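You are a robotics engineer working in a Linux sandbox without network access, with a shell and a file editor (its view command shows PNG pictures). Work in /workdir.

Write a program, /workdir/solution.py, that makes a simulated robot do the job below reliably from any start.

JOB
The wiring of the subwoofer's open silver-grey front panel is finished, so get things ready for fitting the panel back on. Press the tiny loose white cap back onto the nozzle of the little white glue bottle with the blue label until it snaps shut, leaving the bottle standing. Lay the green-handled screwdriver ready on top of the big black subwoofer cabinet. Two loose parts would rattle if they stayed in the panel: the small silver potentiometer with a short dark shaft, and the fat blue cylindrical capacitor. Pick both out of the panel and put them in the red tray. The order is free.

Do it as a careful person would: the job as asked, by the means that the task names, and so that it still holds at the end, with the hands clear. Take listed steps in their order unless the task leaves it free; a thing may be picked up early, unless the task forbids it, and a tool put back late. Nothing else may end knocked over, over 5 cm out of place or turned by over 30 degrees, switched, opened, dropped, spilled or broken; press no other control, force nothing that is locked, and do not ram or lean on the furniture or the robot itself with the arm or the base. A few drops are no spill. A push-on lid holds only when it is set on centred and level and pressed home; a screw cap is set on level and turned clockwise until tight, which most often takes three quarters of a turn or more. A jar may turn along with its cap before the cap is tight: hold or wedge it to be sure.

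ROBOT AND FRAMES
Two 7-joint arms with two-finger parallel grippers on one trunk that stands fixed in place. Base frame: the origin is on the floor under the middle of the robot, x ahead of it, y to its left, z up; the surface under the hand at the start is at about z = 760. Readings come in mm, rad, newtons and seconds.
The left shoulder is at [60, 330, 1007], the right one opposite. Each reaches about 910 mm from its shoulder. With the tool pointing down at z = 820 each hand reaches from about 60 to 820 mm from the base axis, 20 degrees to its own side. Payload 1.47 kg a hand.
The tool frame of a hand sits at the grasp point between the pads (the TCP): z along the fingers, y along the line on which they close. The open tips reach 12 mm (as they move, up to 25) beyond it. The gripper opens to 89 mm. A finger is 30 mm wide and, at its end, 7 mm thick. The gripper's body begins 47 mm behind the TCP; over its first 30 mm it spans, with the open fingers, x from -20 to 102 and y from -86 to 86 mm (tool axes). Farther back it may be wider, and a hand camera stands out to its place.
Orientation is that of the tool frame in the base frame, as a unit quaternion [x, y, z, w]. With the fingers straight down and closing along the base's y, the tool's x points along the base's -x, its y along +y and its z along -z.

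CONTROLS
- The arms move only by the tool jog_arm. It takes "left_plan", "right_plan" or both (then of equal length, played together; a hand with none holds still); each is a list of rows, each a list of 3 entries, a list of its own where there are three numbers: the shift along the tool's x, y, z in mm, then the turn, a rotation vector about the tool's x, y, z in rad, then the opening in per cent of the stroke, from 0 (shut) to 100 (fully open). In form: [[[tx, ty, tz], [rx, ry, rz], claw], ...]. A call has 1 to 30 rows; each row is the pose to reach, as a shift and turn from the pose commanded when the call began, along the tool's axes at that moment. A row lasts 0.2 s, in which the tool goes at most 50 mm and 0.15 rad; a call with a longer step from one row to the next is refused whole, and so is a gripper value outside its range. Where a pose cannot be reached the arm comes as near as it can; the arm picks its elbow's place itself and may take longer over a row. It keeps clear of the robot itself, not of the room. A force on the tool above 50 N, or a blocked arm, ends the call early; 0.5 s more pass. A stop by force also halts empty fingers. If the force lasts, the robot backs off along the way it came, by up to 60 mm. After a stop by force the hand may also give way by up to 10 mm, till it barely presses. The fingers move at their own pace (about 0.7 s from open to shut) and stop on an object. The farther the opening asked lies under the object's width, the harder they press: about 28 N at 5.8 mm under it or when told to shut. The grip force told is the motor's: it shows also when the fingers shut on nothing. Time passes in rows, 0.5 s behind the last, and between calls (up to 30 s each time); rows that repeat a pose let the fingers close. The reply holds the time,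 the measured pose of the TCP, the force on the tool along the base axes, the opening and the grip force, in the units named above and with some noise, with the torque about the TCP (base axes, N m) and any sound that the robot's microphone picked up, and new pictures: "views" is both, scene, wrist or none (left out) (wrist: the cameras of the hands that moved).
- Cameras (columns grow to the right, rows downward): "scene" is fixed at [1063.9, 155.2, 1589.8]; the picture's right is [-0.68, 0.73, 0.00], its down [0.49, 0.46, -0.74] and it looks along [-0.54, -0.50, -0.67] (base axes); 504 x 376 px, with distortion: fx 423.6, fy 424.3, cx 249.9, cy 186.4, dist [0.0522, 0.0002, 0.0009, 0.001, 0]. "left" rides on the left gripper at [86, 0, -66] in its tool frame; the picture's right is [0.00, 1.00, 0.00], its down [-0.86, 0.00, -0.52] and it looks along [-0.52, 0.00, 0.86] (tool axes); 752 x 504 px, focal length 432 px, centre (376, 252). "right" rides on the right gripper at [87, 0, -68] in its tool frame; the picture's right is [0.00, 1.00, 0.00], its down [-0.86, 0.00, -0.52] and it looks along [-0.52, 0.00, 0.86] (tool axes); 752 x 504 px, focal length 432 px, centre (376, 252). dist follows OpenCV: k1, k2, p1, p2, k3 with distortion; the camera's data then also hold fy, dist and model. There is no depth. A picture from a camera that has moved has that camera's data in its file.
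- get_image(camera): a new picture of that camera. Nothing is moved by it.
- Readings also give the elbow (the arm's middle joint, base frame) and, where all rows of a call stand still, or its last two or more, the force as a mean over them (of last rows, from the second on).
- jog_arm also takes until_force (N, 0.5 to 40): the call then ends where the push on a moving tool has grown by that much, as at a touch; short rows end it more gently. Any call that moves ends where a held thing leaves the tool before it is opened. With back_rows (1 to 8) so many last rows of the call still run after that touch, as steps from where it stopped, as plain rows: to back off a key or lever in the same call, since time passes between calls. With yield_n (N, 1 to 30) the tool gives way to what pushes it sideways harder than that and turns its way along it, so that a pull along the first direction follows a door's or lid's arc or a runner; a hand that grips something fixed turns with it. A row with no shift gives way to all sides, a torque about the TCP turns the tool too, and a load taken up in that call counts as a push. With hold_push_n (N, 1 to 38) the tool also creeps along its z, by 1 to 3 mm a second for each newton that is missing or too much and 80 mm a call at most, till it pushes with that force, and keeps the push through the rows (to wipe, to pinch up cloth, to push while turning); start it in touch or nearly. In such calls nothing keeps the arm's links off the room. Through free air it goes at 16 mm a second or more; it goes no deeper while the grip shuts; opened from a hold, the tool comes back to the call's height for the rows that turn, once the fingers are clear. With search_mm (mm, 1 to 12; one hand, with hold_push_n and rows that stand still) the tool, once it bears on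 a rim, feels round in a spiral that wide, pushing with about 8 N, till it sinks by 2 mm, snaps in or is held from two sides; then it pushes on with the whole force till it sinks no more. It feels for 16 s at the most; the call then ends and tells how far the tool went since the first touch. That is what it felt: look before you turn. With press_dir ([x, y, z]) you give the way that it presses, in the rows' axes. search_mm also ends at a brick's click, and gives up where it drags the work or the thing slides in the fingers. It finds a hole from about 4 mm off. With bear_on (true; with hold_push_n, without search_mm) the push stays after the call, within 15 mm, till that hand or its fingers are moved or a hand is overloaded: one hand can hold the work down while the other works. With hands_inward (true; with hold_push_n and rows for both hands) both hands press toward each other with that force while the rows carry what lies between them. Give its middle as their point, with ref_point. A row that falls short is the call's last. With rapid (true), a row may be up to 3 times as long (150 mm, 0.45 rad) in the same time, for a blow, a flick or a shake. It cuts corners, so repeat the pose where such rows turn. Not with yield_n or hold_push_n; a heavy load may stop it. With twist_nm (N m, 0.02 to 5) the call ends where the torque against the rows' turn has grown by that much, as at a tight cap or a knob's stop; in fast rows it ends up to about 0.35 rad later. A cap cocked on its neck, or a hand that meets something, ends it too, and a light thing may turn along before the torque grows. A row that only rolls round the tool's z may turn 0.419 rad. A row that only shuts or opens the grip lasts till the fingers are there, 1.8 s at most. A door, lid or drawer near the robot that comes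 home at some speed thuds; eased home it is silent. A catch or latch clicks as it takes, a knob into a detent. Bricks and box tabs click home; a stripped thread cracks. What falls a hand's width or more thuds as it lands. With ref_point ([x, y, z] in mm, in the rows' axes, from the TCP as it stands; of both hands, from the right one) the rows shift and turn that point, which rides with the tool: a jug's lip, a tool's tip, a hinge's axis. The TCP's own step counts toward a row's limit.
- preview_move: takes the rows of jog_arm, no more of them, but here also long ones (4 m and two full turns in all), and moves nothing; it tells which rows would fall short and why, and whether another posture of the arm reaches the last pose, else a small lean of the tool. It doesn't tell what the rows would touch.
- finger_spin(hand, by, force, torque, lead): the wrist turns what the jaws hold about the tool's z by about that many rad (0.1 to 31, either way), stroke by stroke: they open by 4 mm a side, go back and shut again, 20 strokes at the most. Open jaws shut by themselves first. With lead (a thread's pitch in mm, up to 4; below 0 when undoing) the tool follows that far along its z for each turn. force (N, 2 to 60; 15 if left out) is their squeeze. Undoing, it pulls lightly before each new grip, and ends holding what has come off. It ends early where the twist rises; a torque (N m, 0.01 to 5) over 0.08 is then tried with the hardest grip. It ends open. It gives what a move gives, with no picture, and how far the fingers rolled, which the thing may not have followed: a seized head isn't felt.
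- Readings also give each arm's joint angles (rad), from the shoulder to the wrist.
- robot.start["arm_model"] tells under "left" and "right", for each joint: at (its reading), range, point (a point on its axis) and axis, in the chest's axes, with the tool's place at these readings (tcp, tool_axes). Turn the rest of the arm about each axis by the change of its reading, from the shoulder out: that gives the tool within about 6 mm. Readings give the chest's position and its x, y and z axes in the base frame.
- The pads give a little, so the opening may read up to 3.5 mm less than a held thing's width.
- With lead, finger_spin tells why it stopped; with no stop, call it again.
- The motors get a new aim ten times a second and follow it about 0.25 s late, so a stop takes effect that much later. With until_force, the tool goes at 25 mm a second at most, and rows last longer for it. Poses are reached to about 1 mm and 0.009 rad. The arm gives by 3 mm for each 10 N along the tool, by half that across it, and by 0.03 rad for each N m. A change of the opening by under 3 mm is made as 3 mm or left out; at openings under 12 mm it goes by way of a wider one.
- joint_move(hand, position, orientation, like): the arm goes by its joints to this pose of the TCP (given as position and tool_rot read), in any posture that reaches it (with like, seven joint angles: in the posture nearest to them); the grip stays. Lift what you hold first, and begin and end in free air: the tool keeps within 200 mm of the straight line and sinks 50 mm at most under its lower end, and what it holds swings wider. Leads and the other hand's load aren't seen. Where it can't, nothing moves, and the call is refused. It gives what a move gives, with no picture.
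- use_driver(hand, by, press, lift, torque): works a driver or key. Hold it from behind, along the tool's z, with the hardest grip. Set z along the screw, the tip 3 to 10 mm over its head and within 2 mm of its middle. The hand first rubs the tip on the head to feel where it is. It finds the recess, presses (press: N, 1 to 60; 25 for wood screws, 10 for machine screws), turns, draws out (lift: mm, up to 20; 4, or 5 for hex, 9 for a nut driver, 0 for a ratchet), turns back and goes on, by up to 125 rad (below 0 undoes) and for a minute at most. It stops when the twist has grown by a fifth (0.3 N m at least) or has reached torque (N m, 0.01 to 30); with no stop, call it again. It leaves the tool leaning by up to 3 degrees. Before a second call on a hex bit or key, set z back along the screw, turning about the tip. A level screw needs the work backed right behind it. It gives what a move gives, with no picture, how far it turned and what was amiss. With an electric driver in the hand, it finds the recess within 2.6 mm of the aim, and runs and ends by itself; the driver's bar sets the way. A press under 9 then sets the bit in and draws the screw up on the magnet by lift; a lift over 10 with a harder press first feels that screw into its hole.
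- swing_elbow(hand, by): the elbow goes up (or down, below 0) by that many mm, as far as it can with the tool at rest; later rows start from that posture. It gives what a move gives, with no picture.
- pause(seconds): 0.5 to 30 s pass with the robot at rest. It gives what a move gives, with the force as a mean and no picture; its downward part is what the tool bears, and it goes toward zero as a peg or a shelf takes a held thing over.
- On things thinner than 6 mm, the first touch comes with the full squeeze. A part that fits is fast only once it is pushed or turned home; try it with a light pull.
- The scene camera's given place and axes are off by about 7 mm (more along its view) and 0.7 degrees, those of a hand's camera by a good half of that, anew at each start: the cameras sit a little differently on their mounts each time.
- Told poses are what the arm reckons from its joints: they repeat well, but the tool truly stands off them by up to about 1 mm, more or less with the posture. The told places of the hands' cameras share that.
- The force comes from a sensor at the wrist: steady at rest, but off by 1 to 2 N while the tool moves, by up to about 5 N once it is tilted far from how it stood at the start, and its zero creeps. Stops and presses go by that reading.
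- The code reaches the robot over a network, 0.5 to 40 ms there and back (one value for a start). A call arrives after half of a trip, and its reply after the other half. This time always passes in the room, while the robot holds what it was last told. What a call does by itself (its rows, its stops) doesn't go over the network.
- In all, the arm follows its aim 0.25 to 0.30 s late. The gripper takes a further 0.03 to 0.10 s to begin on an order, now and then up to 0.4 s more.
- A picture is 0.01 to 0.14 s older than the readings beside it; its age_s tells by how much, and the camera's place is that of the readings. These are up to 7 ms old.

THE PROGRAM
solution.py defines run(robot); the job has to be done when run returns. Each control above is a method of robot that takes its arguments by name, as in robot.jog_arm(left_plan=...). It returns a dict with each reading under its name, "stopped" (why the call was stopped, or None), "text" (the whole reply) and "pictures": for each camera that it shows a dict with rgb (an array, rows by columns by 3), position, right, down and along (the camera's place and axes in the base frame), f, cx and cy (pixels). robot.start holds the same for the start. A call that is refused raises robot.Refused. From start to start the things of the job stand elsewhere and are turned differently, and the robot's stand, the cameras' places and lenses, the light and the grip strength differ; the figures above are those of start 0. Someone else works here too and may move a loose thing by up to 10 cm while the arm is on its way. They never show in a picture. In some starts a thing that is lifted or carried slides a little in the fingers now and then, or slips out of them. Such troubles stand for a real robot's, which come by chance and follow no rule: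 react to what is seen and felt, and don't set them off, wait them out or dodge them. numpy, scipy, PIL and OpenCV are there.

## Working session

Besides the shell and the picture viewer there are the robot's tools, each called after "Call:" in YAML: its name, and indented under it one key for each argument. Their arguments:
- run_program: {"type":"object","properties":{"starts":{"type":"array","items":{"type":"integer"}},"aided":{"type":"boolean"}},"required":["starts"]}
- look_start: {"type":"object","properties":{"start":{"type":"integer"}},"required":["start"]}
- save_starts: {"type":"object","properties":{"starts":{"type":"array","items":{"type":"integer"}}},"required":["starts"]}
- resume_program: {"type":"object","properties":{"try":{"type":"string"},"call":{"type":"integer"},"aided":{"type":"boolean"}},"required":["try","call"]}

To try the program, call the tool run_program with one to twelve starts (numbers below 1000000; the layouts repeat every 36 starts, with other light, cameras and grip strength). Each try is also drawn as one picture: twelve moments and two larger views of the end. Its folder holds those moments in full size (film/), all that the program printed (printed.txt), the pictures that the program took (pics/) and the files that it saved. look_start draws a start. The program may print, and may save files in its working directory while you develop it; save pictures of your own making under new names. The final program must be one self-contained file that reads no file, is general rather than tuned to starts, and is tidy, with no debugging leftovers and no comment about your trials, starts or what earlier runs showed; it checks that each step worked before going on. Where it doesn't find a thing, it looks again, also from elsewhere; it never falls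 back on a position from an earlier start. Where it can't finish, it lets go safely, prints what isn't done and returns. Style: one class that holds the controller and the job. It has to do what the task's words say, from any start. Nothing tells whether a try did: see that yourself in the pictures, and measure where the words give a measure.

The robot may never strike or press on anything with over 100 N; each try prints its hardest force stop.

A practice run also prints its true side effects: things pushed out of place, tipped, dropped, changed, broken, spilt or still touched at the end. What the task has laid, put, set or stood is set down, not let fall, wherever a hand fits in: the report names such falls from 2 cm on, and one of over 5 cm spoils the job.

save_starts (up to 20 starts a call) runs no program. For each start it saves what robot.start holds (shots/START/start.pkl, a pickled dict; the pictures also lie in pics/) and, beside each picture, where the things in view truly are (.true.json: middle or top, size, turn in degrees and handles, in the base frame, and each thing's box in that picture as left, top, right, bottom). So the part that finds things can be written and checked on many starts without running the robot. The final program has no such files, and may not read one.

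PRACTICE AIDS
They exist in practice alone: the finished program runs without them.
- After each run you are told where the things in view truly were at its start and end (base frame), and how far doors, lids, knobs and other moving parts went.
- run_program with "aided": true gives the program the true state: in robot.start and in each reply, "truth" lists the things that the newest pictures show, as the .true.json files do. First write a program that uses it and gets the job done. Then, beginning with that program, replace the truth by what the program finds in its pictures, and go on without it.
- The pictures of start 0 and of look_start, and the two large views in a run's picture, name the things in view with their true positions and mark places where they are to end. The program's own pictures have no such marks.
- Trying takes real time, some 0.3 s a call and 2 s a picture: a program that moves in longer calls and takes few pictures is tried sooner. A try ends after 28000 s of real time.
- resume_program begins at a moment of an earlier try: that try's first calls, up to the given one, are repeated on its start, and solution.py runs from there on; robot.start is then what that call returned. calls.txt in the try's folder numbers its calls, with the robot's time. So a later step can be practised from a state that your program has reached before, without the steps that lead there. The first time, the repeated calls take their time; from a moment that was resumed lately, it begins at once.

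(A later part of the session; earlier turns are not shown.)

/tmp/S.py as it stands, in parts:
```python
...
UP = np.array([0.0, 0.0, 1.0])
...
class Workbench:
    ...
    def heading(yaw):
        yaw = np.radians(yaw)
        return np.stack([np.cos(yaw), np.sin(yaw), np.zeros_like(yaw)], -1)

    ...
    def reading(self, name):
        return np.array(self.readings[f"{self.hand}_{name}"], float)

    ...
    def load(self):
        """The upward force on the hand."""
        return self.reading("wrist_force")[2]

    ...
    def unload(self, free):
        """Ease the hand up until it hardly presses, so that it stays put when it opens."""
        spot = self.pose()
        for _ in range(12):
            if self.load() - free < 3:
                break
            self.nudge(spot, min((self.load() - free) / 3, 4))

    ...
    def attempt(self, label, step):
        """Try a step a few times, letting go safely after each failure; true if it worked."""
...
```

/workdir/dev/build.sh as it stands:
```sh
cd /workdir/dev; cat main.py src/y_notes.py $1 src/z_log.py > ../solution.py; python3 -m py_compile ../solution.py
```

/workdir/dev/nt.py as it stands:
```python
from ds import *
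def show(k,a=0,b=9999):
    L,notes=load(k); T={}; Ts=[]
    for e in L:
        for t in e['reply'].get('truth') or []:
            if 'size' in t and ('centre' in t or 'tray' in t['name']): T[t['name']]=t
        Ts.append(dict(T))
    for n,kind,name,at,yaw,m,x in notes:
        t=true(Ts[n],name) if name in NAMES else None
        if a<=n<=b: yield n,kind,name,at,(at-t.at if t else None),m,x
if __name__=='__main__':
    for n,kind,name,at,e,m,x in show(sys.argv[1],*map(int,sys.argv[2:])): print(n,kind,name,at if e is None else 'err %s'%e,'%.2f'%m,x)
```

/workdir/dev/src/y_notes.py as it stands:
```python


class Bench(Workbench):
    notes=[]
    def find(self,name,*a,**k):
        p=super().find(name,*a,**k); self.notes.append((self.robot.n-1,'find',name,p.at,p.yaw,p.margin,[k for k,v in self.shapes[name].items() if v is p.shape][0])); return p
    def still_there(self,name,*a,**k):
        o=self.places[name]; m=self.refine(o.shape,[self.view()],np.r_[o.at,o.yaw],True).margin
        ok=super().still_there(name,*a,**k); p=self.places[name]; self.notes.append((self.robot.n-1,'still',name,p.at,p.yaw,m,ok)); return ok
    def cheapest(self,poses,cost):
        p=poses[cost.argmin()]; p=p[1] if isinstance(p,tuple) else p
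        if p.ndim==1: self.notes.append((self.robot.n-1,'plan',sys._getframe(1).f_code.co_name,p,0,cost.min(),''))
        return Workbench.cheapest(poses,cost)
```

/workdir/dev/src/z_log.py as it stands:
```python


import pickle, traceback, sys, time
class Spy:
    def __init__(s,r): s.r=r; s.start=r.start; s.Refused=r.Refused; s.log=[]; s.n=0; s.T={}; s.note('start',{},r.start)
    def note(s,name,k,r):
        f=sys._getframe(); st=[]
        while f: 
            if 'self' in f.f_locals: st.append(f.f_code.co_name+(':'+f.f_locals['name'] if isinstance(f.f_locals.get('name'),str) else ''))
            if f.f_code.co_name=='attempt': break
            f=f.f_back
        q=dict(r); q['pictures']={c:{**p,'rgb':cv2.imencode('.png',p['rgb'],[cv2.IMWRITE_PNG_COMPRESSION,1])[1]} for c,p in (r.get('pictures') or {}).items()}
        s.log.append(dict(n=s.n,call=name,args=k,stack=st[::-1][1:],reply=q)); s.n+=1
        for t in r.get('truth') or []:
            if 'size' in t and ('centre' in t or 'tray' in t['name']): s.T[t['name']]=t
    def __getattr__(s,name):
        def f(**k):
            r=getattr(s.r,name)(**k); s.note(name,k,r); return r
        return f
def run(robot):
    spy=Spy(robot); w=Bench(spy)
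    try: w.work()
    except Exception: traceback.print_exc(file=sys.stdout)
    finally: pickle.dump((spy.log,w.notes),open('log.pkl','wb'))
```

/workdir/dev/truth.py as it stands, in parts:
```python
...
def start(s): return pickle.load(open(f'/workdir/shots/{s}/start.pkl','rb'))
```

Call:
run_program:
  starts: [0,1,4,7,9,14]
  aided: true

```text
start 0: the program ran to its end; ended at 1619 s after 643 calls; force stops 0; side effects: big capacitor on the floor; big capacitor was dropped, not set down; glue/cap was dropped, not set down; picture: runs/014_start0/film.png
truly, at the start (base frame, mm): instant glue bottle middle [559.0, -505.0, 811.0], turned 118.0 degrees; green screwdriver middle [500.0, -495.0, 774.0], turned -90.0 degrees; subwoofer cabinet middle [823.0, -276.0, 880.0], turned -78.0 degrees; loose potentiometer middle [556.0, -276.0, 783.0], turned -90.0 degrees; red scrap tray top [520.0, 20.0, 763.0], turned -90.0 degrees; blue capacitor middle [544.0, -357.0, 784.0], turned 0.0 degrees; glue cap middle [460.0, -470.0, 766.0], turned -90.0 degrees; red test probe middle [443.0, -531.0, 766.0], turned 90.0 degrees; black test probe middle [458.0, -536.0, 766.0], turned 90.0 degrees; red solder spool middle [542.0, -78.0, 800.0], turned 110.0 degrees; lilac signal wire middle [577.0, -366.0, 796.0]; lilac signal wire middle [582.0, -367.0, 796.0]; lilac signal wire middle [586.0, -368.0, 797.0]; red scrap tray middle [520.0, 20.0, 772.0], turned -90.0 degrees; lilac wire middle [597.0, -334.0, 792.0]
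truly, at the end (base frame, mm): instant glue bottle middle [559.0, -505.0, 811.0], turned 118.0 degrees; green screwdriver middle [867.0, -267.0, 1004.0], turned 12.0 degrees; subwoofer cabinet middle [823.0, -276.0, 880.0], turned -78.0 degrees; loose potentiometer middle [573.0, -281.0, 779.0], turned -84.0 degrees; red scrap tray top [520.0, 29.0, 763.0], turned -90.0 degrees; blue capacitor middle [542.0, 154.0, 15.0], turned 31.0 degrees; white speaker wire middle [880.0, -139.0, 836.0]; satellite speaker middle [887.0, -81.0, 836.0], turned 100.0 degrees; satellite speaker middle [745.0, -12.0, 836.0], turned 105.0 degrees; ribbon cable wire middle [661.0, -275.0, 833.0]; ribbon cable wire middle [660.0, -273.0, 832.0]; ribbon cable wire middle [659.0, -271.0, 831.0]; ribbon cable wire middle [657.0, -269.0, 831.0]; white speaker wire middle [775.0, -53.0, 775.0]; white speaker wire middle [836.0, -95.0, 770.0]; red wire offcut middle [826.0, -103.0, 761.0]
truly, parts that move: black pincers handle turns from -4 (shut) to 22 (open) degrees: 0 at the start, 0 to 0 on the way, 0 at the end; multimeter dial turns from -50 (shut) to 50 (open) degrees: -0 at the start, -0 to -0 on the way, -0 at the end; long-nose pliers handle turns from 0 (shut) to 22 (open) degrees: 0 at the start, 0 to 0 on the way, 0 at the end; wire stripper handle turns from -62 (shut) to 4 (open) degrees: 0 at the start, 0 to 0 on the way, 0 at the end; speaker switch turns from -11 (shut) to 11 (open) degrees: -11 at the start, -11 to -11 on the way, -11 at the end; red iron switch turns from -11 (shut) to 11 (open) degrees: -11 at the start, -11 to -11 on the way, -11 at the end
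DROP cap 28 [ 540. -498.  889.]
cap on the glue bottle: the cap slipped out of the fingers
cap on the glue bottle: the cap was not found
DROP screwdriver 141 [ 500. -452.  812.]
screwdriver on the cabinet: the screwdriver slipped out of the fingers
DROP potentiometer 183 [ 559. -275.  817.]
potentiometer in the tray: the potentiometer slipped out of the fingers
potentiometer in the tray: the potentiometer was not found
DROP capacitor 282 [525.  -3. 949.]
capacitor in the tray: the capacitor slipped out of the fingers
capacitor in the tray: the capacitor was not found
cap on the glue bottle: the cap was not found
potentiometer in the tray: the potentiometer was not found
capacitor in the tray: the capacitor was not found
Not done: cap on the glue bottle
Not done: potentiometer in the tray
Not done: capacitor in the tray

start 1: the program ran to its end; ended at 721 s after 288 calls; force stops 0; side effects: big capacitor was dropped, not set down; pot was dropped, not set down; green screwdriver was let fall 4 cm into its place; picture: runs/014_start1/film.png
truly, at the start (base frame, mm): instant glue bottle middle [793.0, 65.0, 811.0], turned 138.0 degrees; green screwdriver middle [739.0, 39.0, 774.0], turned -45.0 degrees; subwoofer cabinet middle [812.0, 422.0, 880.0], turned -32.0 degrees; loose potentiometer middle [624.0, 234.0, 783.0], turned -45.0 degrees; red scrap tray top [389.0, 417.0, 763.0], turned -45.0 degrees; blue capacitor middle [672.0, 168.0, 784.0], turned 45.0 degrees; red solder spool middle [474.0, 364.0, 800.0], turned 155.0 degrees
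truly, at the end (base frame, mm): instant glue bottle middle [793.0, 65.0, 811.0], turned 138.0 degrees; green screwdriver middle [830.0, 466.0, 1004.0], turned 49.0 degrees; subwoofer cabinet middle [812.0, 422.0, 880.0], turned -32.0 degrees; loose potentiometer middle [393.0, 368.0, 771.0], turned 91.0 degrees; red scrap tray top [387.0, 419.0, 763.0], turned -45.0 degrees; blue capacitor middle [383.0, 423.0, 775.0], turned 44.0 degrees; red test probe middle [724.0, -27.0, 766.0], turned 135.0 degrees; black test probe middle [738.0, -19.0, 766.0], turned 135.0 degrees; black test lead middle [844.0, -34.0, 754.0]; red test lead middle [843.0, -27.0, 755.0]; long-nose pliers middle [964.0, -121.0, 772.0], turned 69.0 degrees; red prying stick middle [943.0, -100.0, 769.0], turned -120.0 degrees; pink pencil middle [903.0, -27.0, 764.0], turned -139.0 degrees; black pincers middle [940.0, -62.0, 764.0], turned 21.0 degrees; long-nose pliers handle middle [976.0, -152.0, 770.0], turned to 0.0 degrees (shut 0.0, open 22.0); black pincers handle middle [955.0, -57.0, 764.0], turned to 0.0 degrees (shut -4.0, open 22.0)
truly, parts that move: wire stripper handle turns from -62 (shut) to 4 (open) degrees: 0 at the start, 0 to 0 on the way, 0 at the end; multimeter dial turns from -50 (shut) to 50 (open) degrees: -0 at the start, -0 to -0 on the way, -0 at the end; long-nose pliers handle turns from 0 (shut) to 22 (open) degrees: 0 at the start, 0 to 0 on the way, 0 at the end; black pincers handle turns from -4 (shut) to 22 (open) degrees: 0 at the start, 0 to 0 on the way, 0 at the end; speaker switch turns from -11 (shut) to 11 (open) degrees: -11 at the start, -11 to -11 on the way, -11 at the end
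DROP cap 26 [693.  28. 888.]
cap on the glue bottle: the cap slipped out of the fingers
cap on the glue bottle: the cap was not found
DROP screwdriver 114 [ 807.  428. 1046.]
screwdriver on the cabinet: the screwdriver slipped out of the fingers
DROP potentiometer 139 [395. 392. 944.]
potentiometer in the tray: the potentiometer slipped out of the fingers
DROP capacitor 211 [371. 436. 893.]
capacitor in the tray: the capacitor slipped out of the fingers
cap on the glue bottle: the cap was not found
Not done: cap on the glue bottle

start 4: the program ran to its end; ended at 895 s after 372 calls; force stops 0; side effects: pot was dropped, not set down; big capacitor was dropped, not set down; green screwdriver was let fall 4 cm into its place; picture: runs/014_start4/film.png
truly, at the start (base frame, mm): instant glue bottle middle [660.0, -511.0, 811.0], turned 104.0 degrees; green screwdriver middle [600.0, -495.0, 774.0], turned -90.0 degrees; subwoofer cabinet middle [923.0, -276.0, 880.0], turned -78.0 degrees; loose potentiometer middle [656.0, -276.0, 783.0], turned -90.0 degrees; red scrap tray top [620.0, 20.0, 763.0], turned -90.0 degrees; blue capacitor middle [644.0, -357.0, 784.0], turned 0.0 degrees
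truly, at the end (base frame, mm): instant glue bottle middle [660.0, -511.0, 811.0], turned 103.0 degrees; green screwdriver middle [937.0, -277.0, 1004.0], turned 1.0 degrees; subwoofer cabinet middle [923.0, -276.0, 880.0], turned -78.0 degrees; loose potentiometer middle [613.0, -257.0, 773.0], turned 107.0 degrees; red scrap tray top [619.0, 19.0, 763.0], turned -90.0 degrees; blue capacitor middle [620.0, -5.0, 774.0], turned 179.0 degrees; silver front panel middle [662.0, -317.0, 785.0], turned -105.0 degrees; ribbon cable wire middle [758.0, -270.0, 831.0]; lilac wire middle [698.0, -334.0, 792.0]; ribbon cable wire middle [760.0, -271.0, 831.0]; lilac wire end middle [648.0, -340.0, 773.0], turned -168.0 degrees; ribbon cable wire middle [761.0, -273.0, 832.0]; ribbon cable wire middle [762.0, -275.0, 833.0]; lilac signal wire middle [679.0, -366.0, 796.0]; lilac signal wire middle [683.0, -367.0, 796.0]; lilac signal wire middle [687.0, -369.0, 797.0]
truly, parts that move: wire stripper handle turns from -62 (shut) to 4 (open) degrees: 0 at the start, 0 to 0 on the way, 0 at the end; multimeter dial turns from -50 (shut) to 50 (open) degrees: -0 at the start, -0 to -0 on the way, -0 at the end; black pincers handle turns from -4 (shut) to 22 (open) degrees: 0 at the start, 0 to 0 on the way, 0 at the end; long-nose pliers handle turns from 0 (shut) to 22 (open) degrees: 0 at the start, 0 to 0 on the way, 0 at the end; speaker switch turns from -11 (shut) to 11 (open) degrees: -11 at the start, -11 to -11 on the way, -11 at the end
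DROP cap 27 [ 651. -507.  888.]
cap on the glue bottle: the cap slipped out of the fingers
cap on the glue bottle: the cap was not found
DROP screwdriver 125 [ 893. -270. 1046.]
screwdriver on the cabinet: the screwdriver slipped out of the fingers
DROP potentiometer 149 [ 658. -276.  911.]
potentiometer in the tray: the potentiometer slipped out of the fingers
potentiometer in the tray: the fingers met something beside the potentiometer
potentiometer in the tray: the fingers met something beside the potentiometer
potentiometer in the tray: the fingers met something beside the potentiometer
DROP capacitor 203 [589.   3. 942.]
capacitor in the tray: the capacitor slipped out of the fingers
cap on the glue bottle: the cap was not found
potentiometer in the tray: the fingers met something beside the potentiometer
potentiometer in the tray: the fingers met something beside the potentiometer
potentiometer in the tray: the fingers met something beside the potentiometer
potentiometer in the tray: the fingers met something beside the potentiometer
Not done: cap on the glue bottle
Not done: potentiometer in the tray

start 7: the program ran to its end; ended at 395 s after 163 calls; force stops 0; side effects: big capacitor was dropped, not set down; picture: runs/014_start7/film.png
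truly, at the start (base frame, mm): instant glue bottle middle [750.0, 100.0, 811.0], turned 99.0 degrees; green screwdriver middle [704.0, 74.0, 774.0], turned -45.0 degrees; subwoofer cabinet middle [777.0, 457.0, 880.0], turned -33.0 degrees; loose potentiometer middle [588.0, 269.0, 783.0], turned -45.0 degrees; red scrap tray top [354.0, 453.0, 763.0], turned -45.0 degrees; blue capacitor middle [637.0, 203.0, 784.0], turned 45.0 degrees
truly, at the end (base frame, mm): instant glue bottle middle [750.0, 100.0, 811.0], turned 99.0 degrees; green screwdriver middle [805.0, 492.0, 1004.0], turned 59.0 degrees; subwoofer cabinet middle [777.0, 457.0, 880.0], turned -33.0 degrees; loose potentiometer middle [373.0, 436.0, 770.0], turned -151.0 degrees; red scrap tray top [352.0, 454.0, 763.0], turned -45.0 degrees; blue capacitor middle [334.0, 468.0, 775.0], turned 45.0 degrees; red solder spool middle [438.0, 399.0, 800.0], turned 155.0 degrees; red scrap tray middle [352.0, 454.0, 772.0], turned -45.0 degrees; satellite speaker middle [522.0, 596.0, 836.0], turned 152.0 degrees; speaker mains cord middle [513.0, 401.0, 716.0]; black key fob middle [312.0, 651.0, 764.0], turned -80.0 degrees; white speaker wire middle [578.0, 585.0, 776.0]; ribbon cable wire middle [655.0, 345.0, 831.0]; ribbon cable wire middle [658.0, 345.0, 831.0]; ribbon cable wire middle [660.0, 344.0, 832.0]; ribbon cable wire middle [662.0, 344.0, 833.0]
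truly, parts that move: speaker switch turns from -11 (shut) to 11 (open) degrees: -11 at the start, -11 to -11 on the way, -11 at the end
DROP cap 26 [658.  64. 888.]
cap on the glue bottle: the cap slipped out of the fingers
DROP screwdriver 83 [ 778.  457. 1005.]
DROP potentiometer 110 [369. 437. 887.]
potentiometer in the tray: the potentiometer slipped out of the fingers
DROP capacitor 155 [336. 471. 893.]
capacitor in the tray: the capacitor slipped out of the fingers

start 9: the program ran to its end; ended at 639 s after 267 calls; force stops 0; side effects: big capacitor was dropped, not set down; pot was dropped, not set down; picture: runs/014_start9/film.png
truly, at the start (base frame, mm): instant glue bottle middle [776.0, 77.0, 811.0], turned 23.0 degrees; green screwdriver middle [739.0, 39.0, 774.0], turned -45.0 degrees; subwoofer cabinet middle [812.0, 422.0, 880.0], turned -32.0 degrees; loose potentiometer middle [624.0, 234.0, 783.0], turned -45.0 degrees; red scrap tray top [389.0, 417.0, 763.0], turned -45.0 degrees; blue capacitor middle [672.0, 168.0, 784.0], turned 45.0 degrees
truly, at the end (base frame, mm): instant glue bottle middle [774.0, 77.0, 811.0], turned 23.0 degrees; green screwdriver middle [829.0, 465.0, 1004.0], turned 38.0 degrees; subwoofer cabinet middle [812.0, 422.0, 880.0], turned -32.0 degrees; loose potentiometer middle [617.0, 279.0, 785.0], turned 125.0 degrees; ribbon cable wire middle [680.0, 323.0, 830.0]; ribbon cable wire middle [683.0, 322.0, 830.0]; ribbon cable wire middle [686.0, 321.0, 831.0]; ribbon cable wire middle [688.0, 320.0, 832.0]; lilac wire middle [672.0, 244.0, 792.0]; silver front panel middle [634.0, 232.0, 785.0], turned -62.0 degrees; lilac signal wire middle [680.0, 207.0, 796.0];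 lilac signal wire middle [684.0, 209.0, 796.0]; lilac signal wire middle [688.0, 212.0, 797.0]; lilac wire end middle [641.0, 204.0, 773.0], turned -124.0 degrees; red solder spool middle [474.0, 364.0, 800.0], turned 155.0 degrees; speaker mains cord middle [549.0, 366.0, 716.0]
truly, parts that move: speaker switch turns from -11 (shut) to 11 (open) degrees: -11 at the start, -11 to -11 on the way, -11 at the end
DROP cap 27 [747.  89. 888.]
cap on the glue bottle: the cap slipped out of the fingers
DROP screwdriver 83 [ 796.  434. 1005.]
DROP potentiometer 106 [624. 235. 890.]
potentiometer in the tray: the potentiometer slipped out of the fingers
potentiometer in the tray: the fingers did not close on the potentiometer
potentiometer in the tray: the fingers met something beside the potentiometer
potentiometer in the tray: the fingers met something beside the potentiometer
DROP capacitor 185 [381. 445. 946.]
capacitor in the tray: the capacitor slipped out of the fingers
potentiometer in the tray: the fingers did not close on the potentiometer
potentiometer in the tray: the fingers did not close on the potentiometer
potentiometer in the tray: the fingers met something beside the potentiometer
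potentiometer in the tray: the fingers met something beside the potentiometer
Not done: potentiometer in the tray

start 14: the program ran to its end; ended at 412 s after 175 calls; force stops 0; side effects: none; picture: runs/014_start14/film.png
truly, at the start (base frame, mm): instant glue bottle middle [783.0, 66.0, 811.0], turned -49.0 degrees; green screwdriver middle [739.0, 39.0, 774.0], turned -45.0 degrees; subwoofer cabinet middle [812.0, 422.0, 880.0], turned -33.0 degrees; loose potentiometer middle [624.0, 233.0, 783.0], turned -45.0 degrees; red scrap tray top [389.0, 417.0, 763.0], turned -45.0 degrees; blue capacitor middle [672.0, 168.0, 784.0], turned 45.0 degrees
truly, at the end (base frame, mm): instant glue bottle middle [783.0, 66.0, 811.0], turned -49.0 degrees; green screwdriver middle [835.0, 457.0, 1004.0], turned 46.0 degrees; subwoofer cabinet middle [812.0, 422.0, 880.0], turned -33.0 degrees; loose potentiometer middle [371.0, 438.0, 776.0], turned -140.0 degrees; red scrap tray top [390.0, 417.0, 763.0], turned -45.0 degrees; blue capacitor middle [413.0, 400.0, 775.0], turned 48.0 degrees; red solder spool middle [474.0, 363.0, 800.0], turned 155.0 degrees; red scrap tray middle [390.0, 417.0, 772.0], turned -45.0 degrees; speaker mains cord middle [549.0, 366.0, 716.0]; ribbon cable wire middle [690.0, 309.0, 831.0]; satellite speaker middle [557.0, 561.0, 836.0], turned 152.0 degrees; ribbon cable wire middle [693.0, 310.0, 831.0]; ribbon cable wire middle [695.0, 309.0, 832.0]; ribbon cable wire middle [698.0, 309.0, 833.0]; silver front panel middle [656.0, 208.0, 785.0], turned -60.0 degrees; lilac wire middle [693.0, 222.0, 792.0]
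truly, parts that move: speaker switch turns from -11 (shut) to 11 (open) degrees: -11 at the start, -11 to -11 on the way, -11 at the end
DROP cap 28 [753.  77. 888.]
cap on the glue bottle: the cap slipped out of the fingers
DROP screwdriver 87 [ 804.  425. 1005.]
DROP potentiometer 109 [626. 234. 816.]
potentiometer in the tray: the potentiometer slipped out of the fingers
DROP capacitor 149 [671. 168. 826.]
capacitor in the tray: the capacitor slipped out of the fingers
```

```bash
cd /workdir/dev; python3 nt.py 14:4 149 200 | cut -c1-150; python3 lg.py 14:4 155 175 'loose potentiometer' | cut -c1-230
```

```text
156 find potentiometer err [-79.5 151.7   0. ] -0.33 lying
160 find potentiometer err [ 1.1  8.4 18. ] -0.03 lying
164 find potentiometer err [4.9 2.3 8. ] 0.09 lying
164 plan plan_grasp [ 617.5 -257.   797.7  348.4   20. ] 28.02 
166 still potentiometer err [5.1 2.1 6.4] 0.13 True
173 find potentiometer err [5.  2.4 7.8] 0.09 lying
173 plan plan_grasp [ 613.3 -256.   796.2  169.9   10. ] 33.76 
176 still potentiometer err [5.1 2.  6.8] 0.12 True
185 find potentiometer err [ 4.3  2.1 11. ] 0.09 lying
185 plan plan_grasp [ 617.  -256.6  800.7  362.    20. ] 39.55 
187 still potentiometer err [4.6 1.7 6.2] 0.14 True
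194 find capacitor err [0.3 1.1 2.5] 0.18 lying
194 plan plan_grasp [ 644.3 -353.3  806.5   91.1   10. ] 2.48 
196 still capacitor err [0.3 1.  3.6] 0.18 True
155 377 confirm:potent/inspect [523.7  24.6 923. ] [ 0.5 -0.1 -0.2] 88.7   P (array([ 613., -258.,  773.]), 107.0, 107)
156 379 confirm:potent/inspect [525.  -25.6 921.2] [ 0.3 -0.4 -0. ] 88.7   P (array([ 613., -258.,  773.]), 107.0, 107)
157 384 inspect/travel [ 557.2  -17.2 1107.9] [ 0.5 -0.2  0. ] 88.7    (array([ 613., -258.,  773.]), 107.0, 107)
158 386 inspect/travel [ 556.3  -18.6 1107. ] [ 0.4 -0.  -0.1] 88.7   P (array([ 613., -258.,  773.]), 107.0, 107)
159 388 locate:potenti/inspect [ 497.6   -5.3 1107.5] [ 0.5  0.2 -0.1] 88.7   P (array([ 613., -258.,  773.]), 107.0, 107)
160 390 locate:potenti/inspect [ 542.8  -76.4 1106.7] [ 0.6 -0.2  0.1] 88.7   P (array([ 613., -258.,  773.]), 107.0, 107)
161 395 inspect/travel [ 576.2 -236.1  922.8] [0.5 0.  0.4] 88.7    (array([ 613., -258.,  773.]), 107.0, 107)
162 397 inspect/travel [ 576.2 -236.3  921.8] [ 0.8 -0.2  0.1] 88.7   P (array([ 613., -258.,  773.]), 107.0, 107)
163 398 confirm:potent/inspect [ 561.1 -203.   922.5] [ 0.3 -0.1  0.1] 88.7   P (array([ 613., -258.,  773.]), 107.0, 107)
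164 400 confirm:potent/inspect [ 542.2 -249.6  922.7] [0.7 0.  0.1] 88.7   P (array([ 613., -258.,  773.]), 107.0, 107)
165 405 pick:potentiom/travel [ 617.5 -257.1  910.8] [ 0.5 -0.1  0.3] 33.5    (array([ 613., -258.,  773.]), 107.0, 107)
166 407 pick:potentiom/travel [ 616.8 -256.6  842.7] [ 0.7 -0.2  0.1] 33.5   P (array([ 613., -258.,  773.]), 107.0, 107)
167 409 put_in_tray:po/pick:potentiom [ 618.2 -257.8  827.9] [ 0.5 -0.   0.1] 33.5    (array([ 613., -258.,  773.]), 107.0, 107)
168 410 put_in_tray:po/pick:potentiom [ 618.3 -257.   818.6] [ 0.1 -0.1  0.6] 33.5 stopped in row 6 (right hand): the force   (array([ 613., -258.,  773.]), 107.0, 107)
169 413 let_go [ 618.2 -257.1  911.3] [ 0.6 -0.1  0.2] 33.5    (array([ 613., -258.,  773.]), 107.0, 107)
170 414 inspect/travel [ 579.6 -242.1  921.7] [ 0.5 -0.1  0.1] 88.7    (array([ 613., -258.,  773.]), 107.0, 107)
171 416 inspect/travel [ 579.4 -241.9  922.7] [ 0.8  0.  -0.1] 88.7   P (array([ 613., -258.,  773.]), 107.0, 107)
172 417 confirm:potent/inspect [ 566.1 -207.7  922.6] [ 0.5 -0.4  0.1] 88.7   P (array([ 613., -258.,  773.]), 107.0, 107)
173 419 confirm:potent/inspect [ 546.  -255.7  921.9] [ 0.5 -0.2  0.1] 88.7   P (array([ 613., -258.,  773.]), 107.0, 107)
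174 429 pick:potentiom/travel [ 613.5 -256.   910.8] [ 0.3 -0.6  0. ] 34.1    (array([ 613., -258.,  773.]), 107.0, 107)
175 429 pick:potentiom/travel [ 613.5 -256.2  911. ] [ 0.3 -0.2  0. ] 34.1    (array([ 613., -258.,  773.]), 107.0, 107)
```

```bash
cd /workdir/dev; python3 nt.py 14:9 106 160 | cut -c1-150; cat pics.py
```

```text
113 find potentiometer err [-271.9  350.2   12. ] -0.22 lying
117 find potentiometer err [-84.  440.7  -4.1] -0.24 lying
121 find potentiometer err [-235.9  378.4  -12. ] -0.28 lying
125 find potentiometer err [-274.5  363.    -1. ] -0.24 lying
129 find potentiometer err [-271.6  368.3   -7.1] -0.25 lying
135 find potentiometer err [ 1.5 -1.  -8.4] 0.04 upright
139 find potentiometer err [-0.5  0.6  1.7] 0.16 upright
139 plan plan_grasp [633.6 251.8 805.3 390.   30. ] 14.27 
142 still potentiometer err [-0.3  0.7 -1. ] -0.01 True
153 find potentiometer err [-0.   0.5  0.7] 0.16 upright
153 plan plan_grasp [630.7 258.  800.6 213.3   0. ] 32.15 
156 still potentiometer err [-0.5  0.6  2.3] 0.03 True
from ds import *
ims=[]
for a in sys.argv[1:]:
    k,ns=a.split('@'); L,_=load(k); h=hand(L)
    for n in ns.split(','):
        ims.append(label(cv2.resize(dec(L[int(n)]['reply'])['pictures'][h]['rgb'][...,::-1],(500,335),interpolation=cv2.INTER_AREA),k+'@'+n))
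while len(ims)%3: ims.append(ims[0]*0)
cv2.imwrite('v.png',np.vstack([np.hstack(ims[i:i+3]) for i in range(0,len(ims),3)]))
```

```bash
cd /workdir/dev; python3 pics.py 14:4@162,166,176 14:9@137,142,156
```

```text
(no output)
```

View /workdir/dev/v.png

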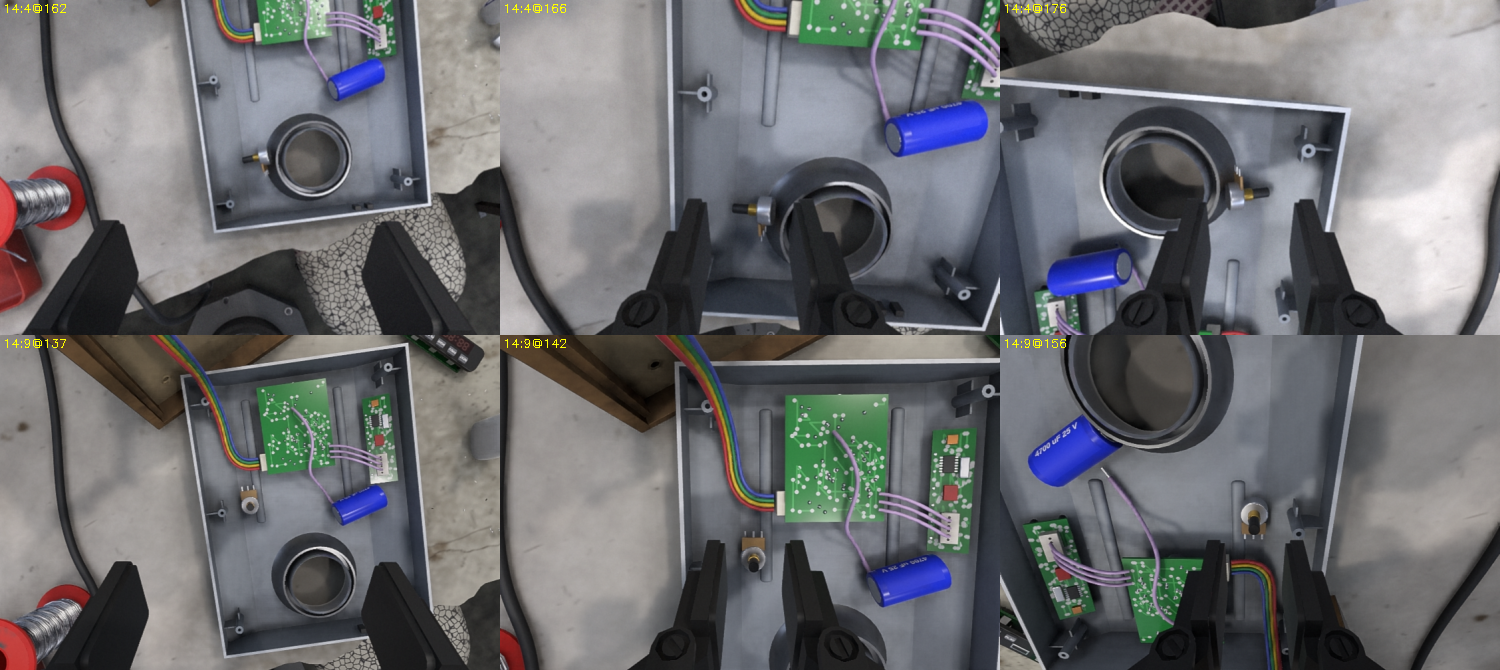

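```bash
cd /workdir/dev; ls ../runs | cut -d_ -f1 | uniq -c | tr '\n' ' '; echo; python3 ana.py 7 8 9 10 11 2>/dev/null | grep -a slid | cut -c1-260
```

```text
      1 003       1 004       2 005       8 006       2 007      12 008       4 009       6 010      12 011       4 012      12 013       6 014 
007_start17 l ++++ touch 1 F7@40 snap@40(7N); sd slid@64 [-4.7  0.6  4.1  1. ]
008_start2 r ++++ touch 1 F7@38 snap@38(7N); sd slid@59 [-1.2 -0.4  3.4  3. ]; sd slid@60 [-1.8  0.7  5.5  1. ]; sd slid@63 [-2.1  0.2  3.5 -2. ]
008_start3 l ++++ touch 1 F16@46 snap@46(16N); sd slid@74 [-3.8 -0.3  4.1  0. ]; C slid@102 [-0.7  0.5  1.6  5. ]; pot slid@125 [-1.  -0.1 10.3 -4. ]
008_start4 r ++++ touch 1 F6@38 snap@38(6N); sd slid@59 [-2.5 -0.5  3.8  0. ]; pot moved@78 [ 0. -3.  6.]; C moved@78 [ 0. -2. -2.]; panel moved@78 [ 0. -3.  2.]; pot moved@80 [ 0.  3. -6.]; panel moved@80 [ 0.  3. -2.]; pot slid@109 [ 0.6 -0.2  2.1 -4. ]
008_start8 l ++++ touch 1 F8@41 snap@41(8N); bot moved@46 [ 2. -2.  0.]; pot slid@123 [ 0.3  0.9  2.4 -2. ]
008_start11 r -+++ touch 1 F13@41 snap@41(13N); sd slid@66 [ 0.9 -1.8  1.2  0. ]; C slid@89 [-1.7  1.1 -0.2  1. ]; pot slid@116 [-0.9  2.5  0.6  1. ]
008_start12 l ++++ touch 1 F18@46 snap@46(17N); sd slid@75 [-1.8 -0.3  2.3  0. ]; C slid@99 [-0.1 -0.3  1.5  4. ]; pot slid@124 [ 0.6  0.9 12.2 -1. ]
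008_start13 l -+++ touch 1 F13@44 snap@44(13N); sd slid@70 [-1.8  0.4  4.   1. ]
008_start14 l ++++ touch 1 F14@45 snap@45(14N); pot moved@93 [ 2. -2.  7.]; C moved@93 [ 3. -2. -2.]; panel moved@93 [ 2. -2.  2.]; pot moved@95 [-2.  2. -7.]; panel moved@95 [-2.  2. -2.]; C slid@97 [-1.  -0.1  1.9 -2. ]
009_start15 l ++++ touch 1 F13@38 snap@38(13N); pot slid@94 [-2.1 -1.5  1.   0. ]
010_start7 l ++++ touch 1 F9@35 snap@35(9N); pot slid@83 [ 0.1  0.8  0.3 10. ]; pot slid@87 [ -0.5  -1.   -0.1 -11. ]
010_start22 l ++++ touch 1 F13@46 bp moved@31 [-2. -1.  2.]; snap@46(13N); sd slid@68 [-5.7 -2.9  4.8  5. ]; pot slid@94 [ 1.9  2.8 -0.5  0. ]
011_start21 r -+++ touch 1 F5@38 cap slid@28 [-0.  -0.1  0.8 11. ]; cap slid@32 [ -0.2  -0.2  -0.4 -10. ]; snap@38(4N); pot slid@84 [0.3 0.  1.4 8. ]; pot slid@87 [ -0.7   0.5   0.3 -11. ]; C slid@109 [-0.2  1.  -0.  32. ]; C slid@113 [ -0.2  -0.5  -0.3 -31. ]
011_start23 r ++++ touch 1 F15@37 snap@37(15N); sd slid@61 [-1.8  1.1 -0.3  0. ]; pot slid@85 [ 0.3 -0.1 -0.6 11. ]; pot slid@87 [ -0.9  -1.5   0.6 -11. ]; C slid@108 [-1.8  1.8 -0.3 31. ]; C slid@110 [ -1.2  -0.7   0.3 -31. ]
011_start24 l ++++ touch 1 F16@38 bp moved@22 [-5. -3.  4.]; bp moved@24 [ 3.  1. -4.]; snap@38(16N); pot slid@87 [-0.3 -0.8  0.4 11. ]; pot slid@90 [  0.    0.1   0.3 -11. ]
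011_start25 l ++++ touch 1 F14@37 cap slid@31 [1.7 0.  1.4 0. ]; snap@37(14N); sd slid@58 [-1.6 -0.3  1.8  1. ]; sd slid@60 [-2.   1.2  2.5  0. ]; pot slid@84 [-0.7 -1.8 -0.8  0. ]; C slid@107 [-0.6  0.6 -0.6 31. ]; C slid@109 [  0.7   0.1   1.  -31. ]
011_start26 r ++++ touch 1 F8@33 snap@33(8N); pot slid@79 [-0.1 -0.3 -0.5 11. ]; pot slid@82 [ -0.7   0.4  -0.  -11. ]; C slid@105 [ -0.5   0.3   0.  -11. ]; C slid@108 [ 0.7 -0.4 -0.3 11. ]
011_start27 l ++++ touch 1 F14@38 cap slid@37 [-0.5  2.  -0.   1. ]; snap@38(14N); sd slid@63 [-1.8  0.3 -1.4  0. ]; pot slid@90 [ 1.6 -0.9 -0.9 -1. ]; C slid@112 [-0.9 -0.7 -0.7 31. ]; C slid@114 [ -0.4   0.5   0.1 -31. ]
011_start29 r ++++ touch 1 F15@35 snap@35(14N); pot slid@84 [-0.8  0.1 -0.1 11. ]; pot slid@87 [  1.   -0.5   0.1 -11. ]; C slid@109 [  0.6   0.6   0.5 -11. ]; C slid@112 [-0.4 -0.  -0.9 11. ]
011_start30 l ++++ touch 1 F8@35 snap@35(8N); pot slid@82 [-0.8  0.2  0.  21. ]; pot slid@84 [  1.    0.1  -0.2 -22. ]; C slid@106 [-0.5 -1.5 -0.4 11. ]; C slid@108 [ -0.3   1.4   0.3 -11. ]
011_start31 l ++++ touch 1 F10@36 bp moved@22 [-2.  0.  3.]; bp moved@24 [ 2.  1. -3.]; snap@36(10N); pot slid@97 [-0.3 -0.2  0.2 21. ]; pot slid@99 [ -0.7  -0.1  -0.1 -23. ]; C slid@122 [-0.2  0.2  0.2 31. ]; C slid@124 [  0.8  -0.4   0.5 -27. ]; C slid@125 [
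011_start32 l ++++ touch 1 F15@38 snap@38(15N); pot slid@87 [ 0.1 -0.1  0.4 22. ]; pot slid@89 [-0.6 -0.1  8.9  1. ]; pot slid@90 [  0.7  -0.1   4.  -26. ]; C slid@114 [ 0.3  0.7  1.9 19. ]; C slid@117 [ -0.2  -0.4   1.9 -26. ]
011_start34 l ++++ touch 1 F15@38 bp moved@22 [-1.  0.  3.]; bp moved@24 [ 1.  0. -3.]; snap@38(14N); C moved@83 [-2. 10.  3.]; C moved@84 [-22. -24.  -6.]; pot slid@100 [-0.5  0.8 -0.4 21. ]; pot slid@102 [ -0.   -0.9   0.1 -24. ]; C slid@125 [ 0.5  0.1 -0.2 
011_start35 l ++++ touch 1 F15@38 bp moved@22 [-5. -2.  4.]; bp moved@24 [ 4.  1. -4.]; snap@38(15N); pot slid@87 [ 0.4 -1.   8.5 17. ]; pot slid@88 [-0.3 -0.1 -0.2  6. ]; pot slid@90 [ -0.4   0.1  -0.2 -25. ]; C slid@112 [-0.1 -0.2 -0.3 32. ]; C slid@114 [  0
```

```bash
cd /workdir/dev; cat > src/x_cap.py <<'E'


class Bench(Bench):
    first=True
    def work(self):
        self.mode=int(self.robot.start['pictures']['scene']['rgb'].sum())%3; print('MODE',['slid','aside','loose'][self.mode])
        if self.mode==0:
            for g in self.shapes['cap']['upright'].grasps: g.depth=0
        self.attempt('survey',self.survey); print('done',self.attempt('cap',self.cap_bottle))
    def pick(self,name,d):
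        super().pick(name,d); R=Rotation.from_quat(self.reading('tool_rot')).inv()
        if self.mode==0: self.held.grip=self.held.grip+R.apply(5*UP)
        if self.mode==1 and self.first: self.held.grip=self.held.grip+R.apply(4.5*self.heading(float(self.robot.start['pictures']['left']['rgb'].sum()%360))); self.first=False
    def press_home(self,free,limit):
        if self.mode==2 and self.first:
            self.first=False; self.snapped |= "snap" in str(self.readings["heard"]); return self.unload(free)
        super().press_home(free,limit)
E
sh build.sh src/x_cap.py; python3 - <<'E'
import pickle
print([(s,int(pickle.load(open(f'/workdir/shots/{s}/start.pkl','rb'))['pictures']['scene']['rgb'].sum())%3) for s in range(16)])
E
```

```text
[(0, 1), (1, 0), (2, 0), (3, 1), (4, 2), (5, 1), (6, 2), (7, 2), (8, 1), (9, 0), (10, 0), (11, 1), (12, 0), (13, 1), (14, 0), (15, 2)]
```

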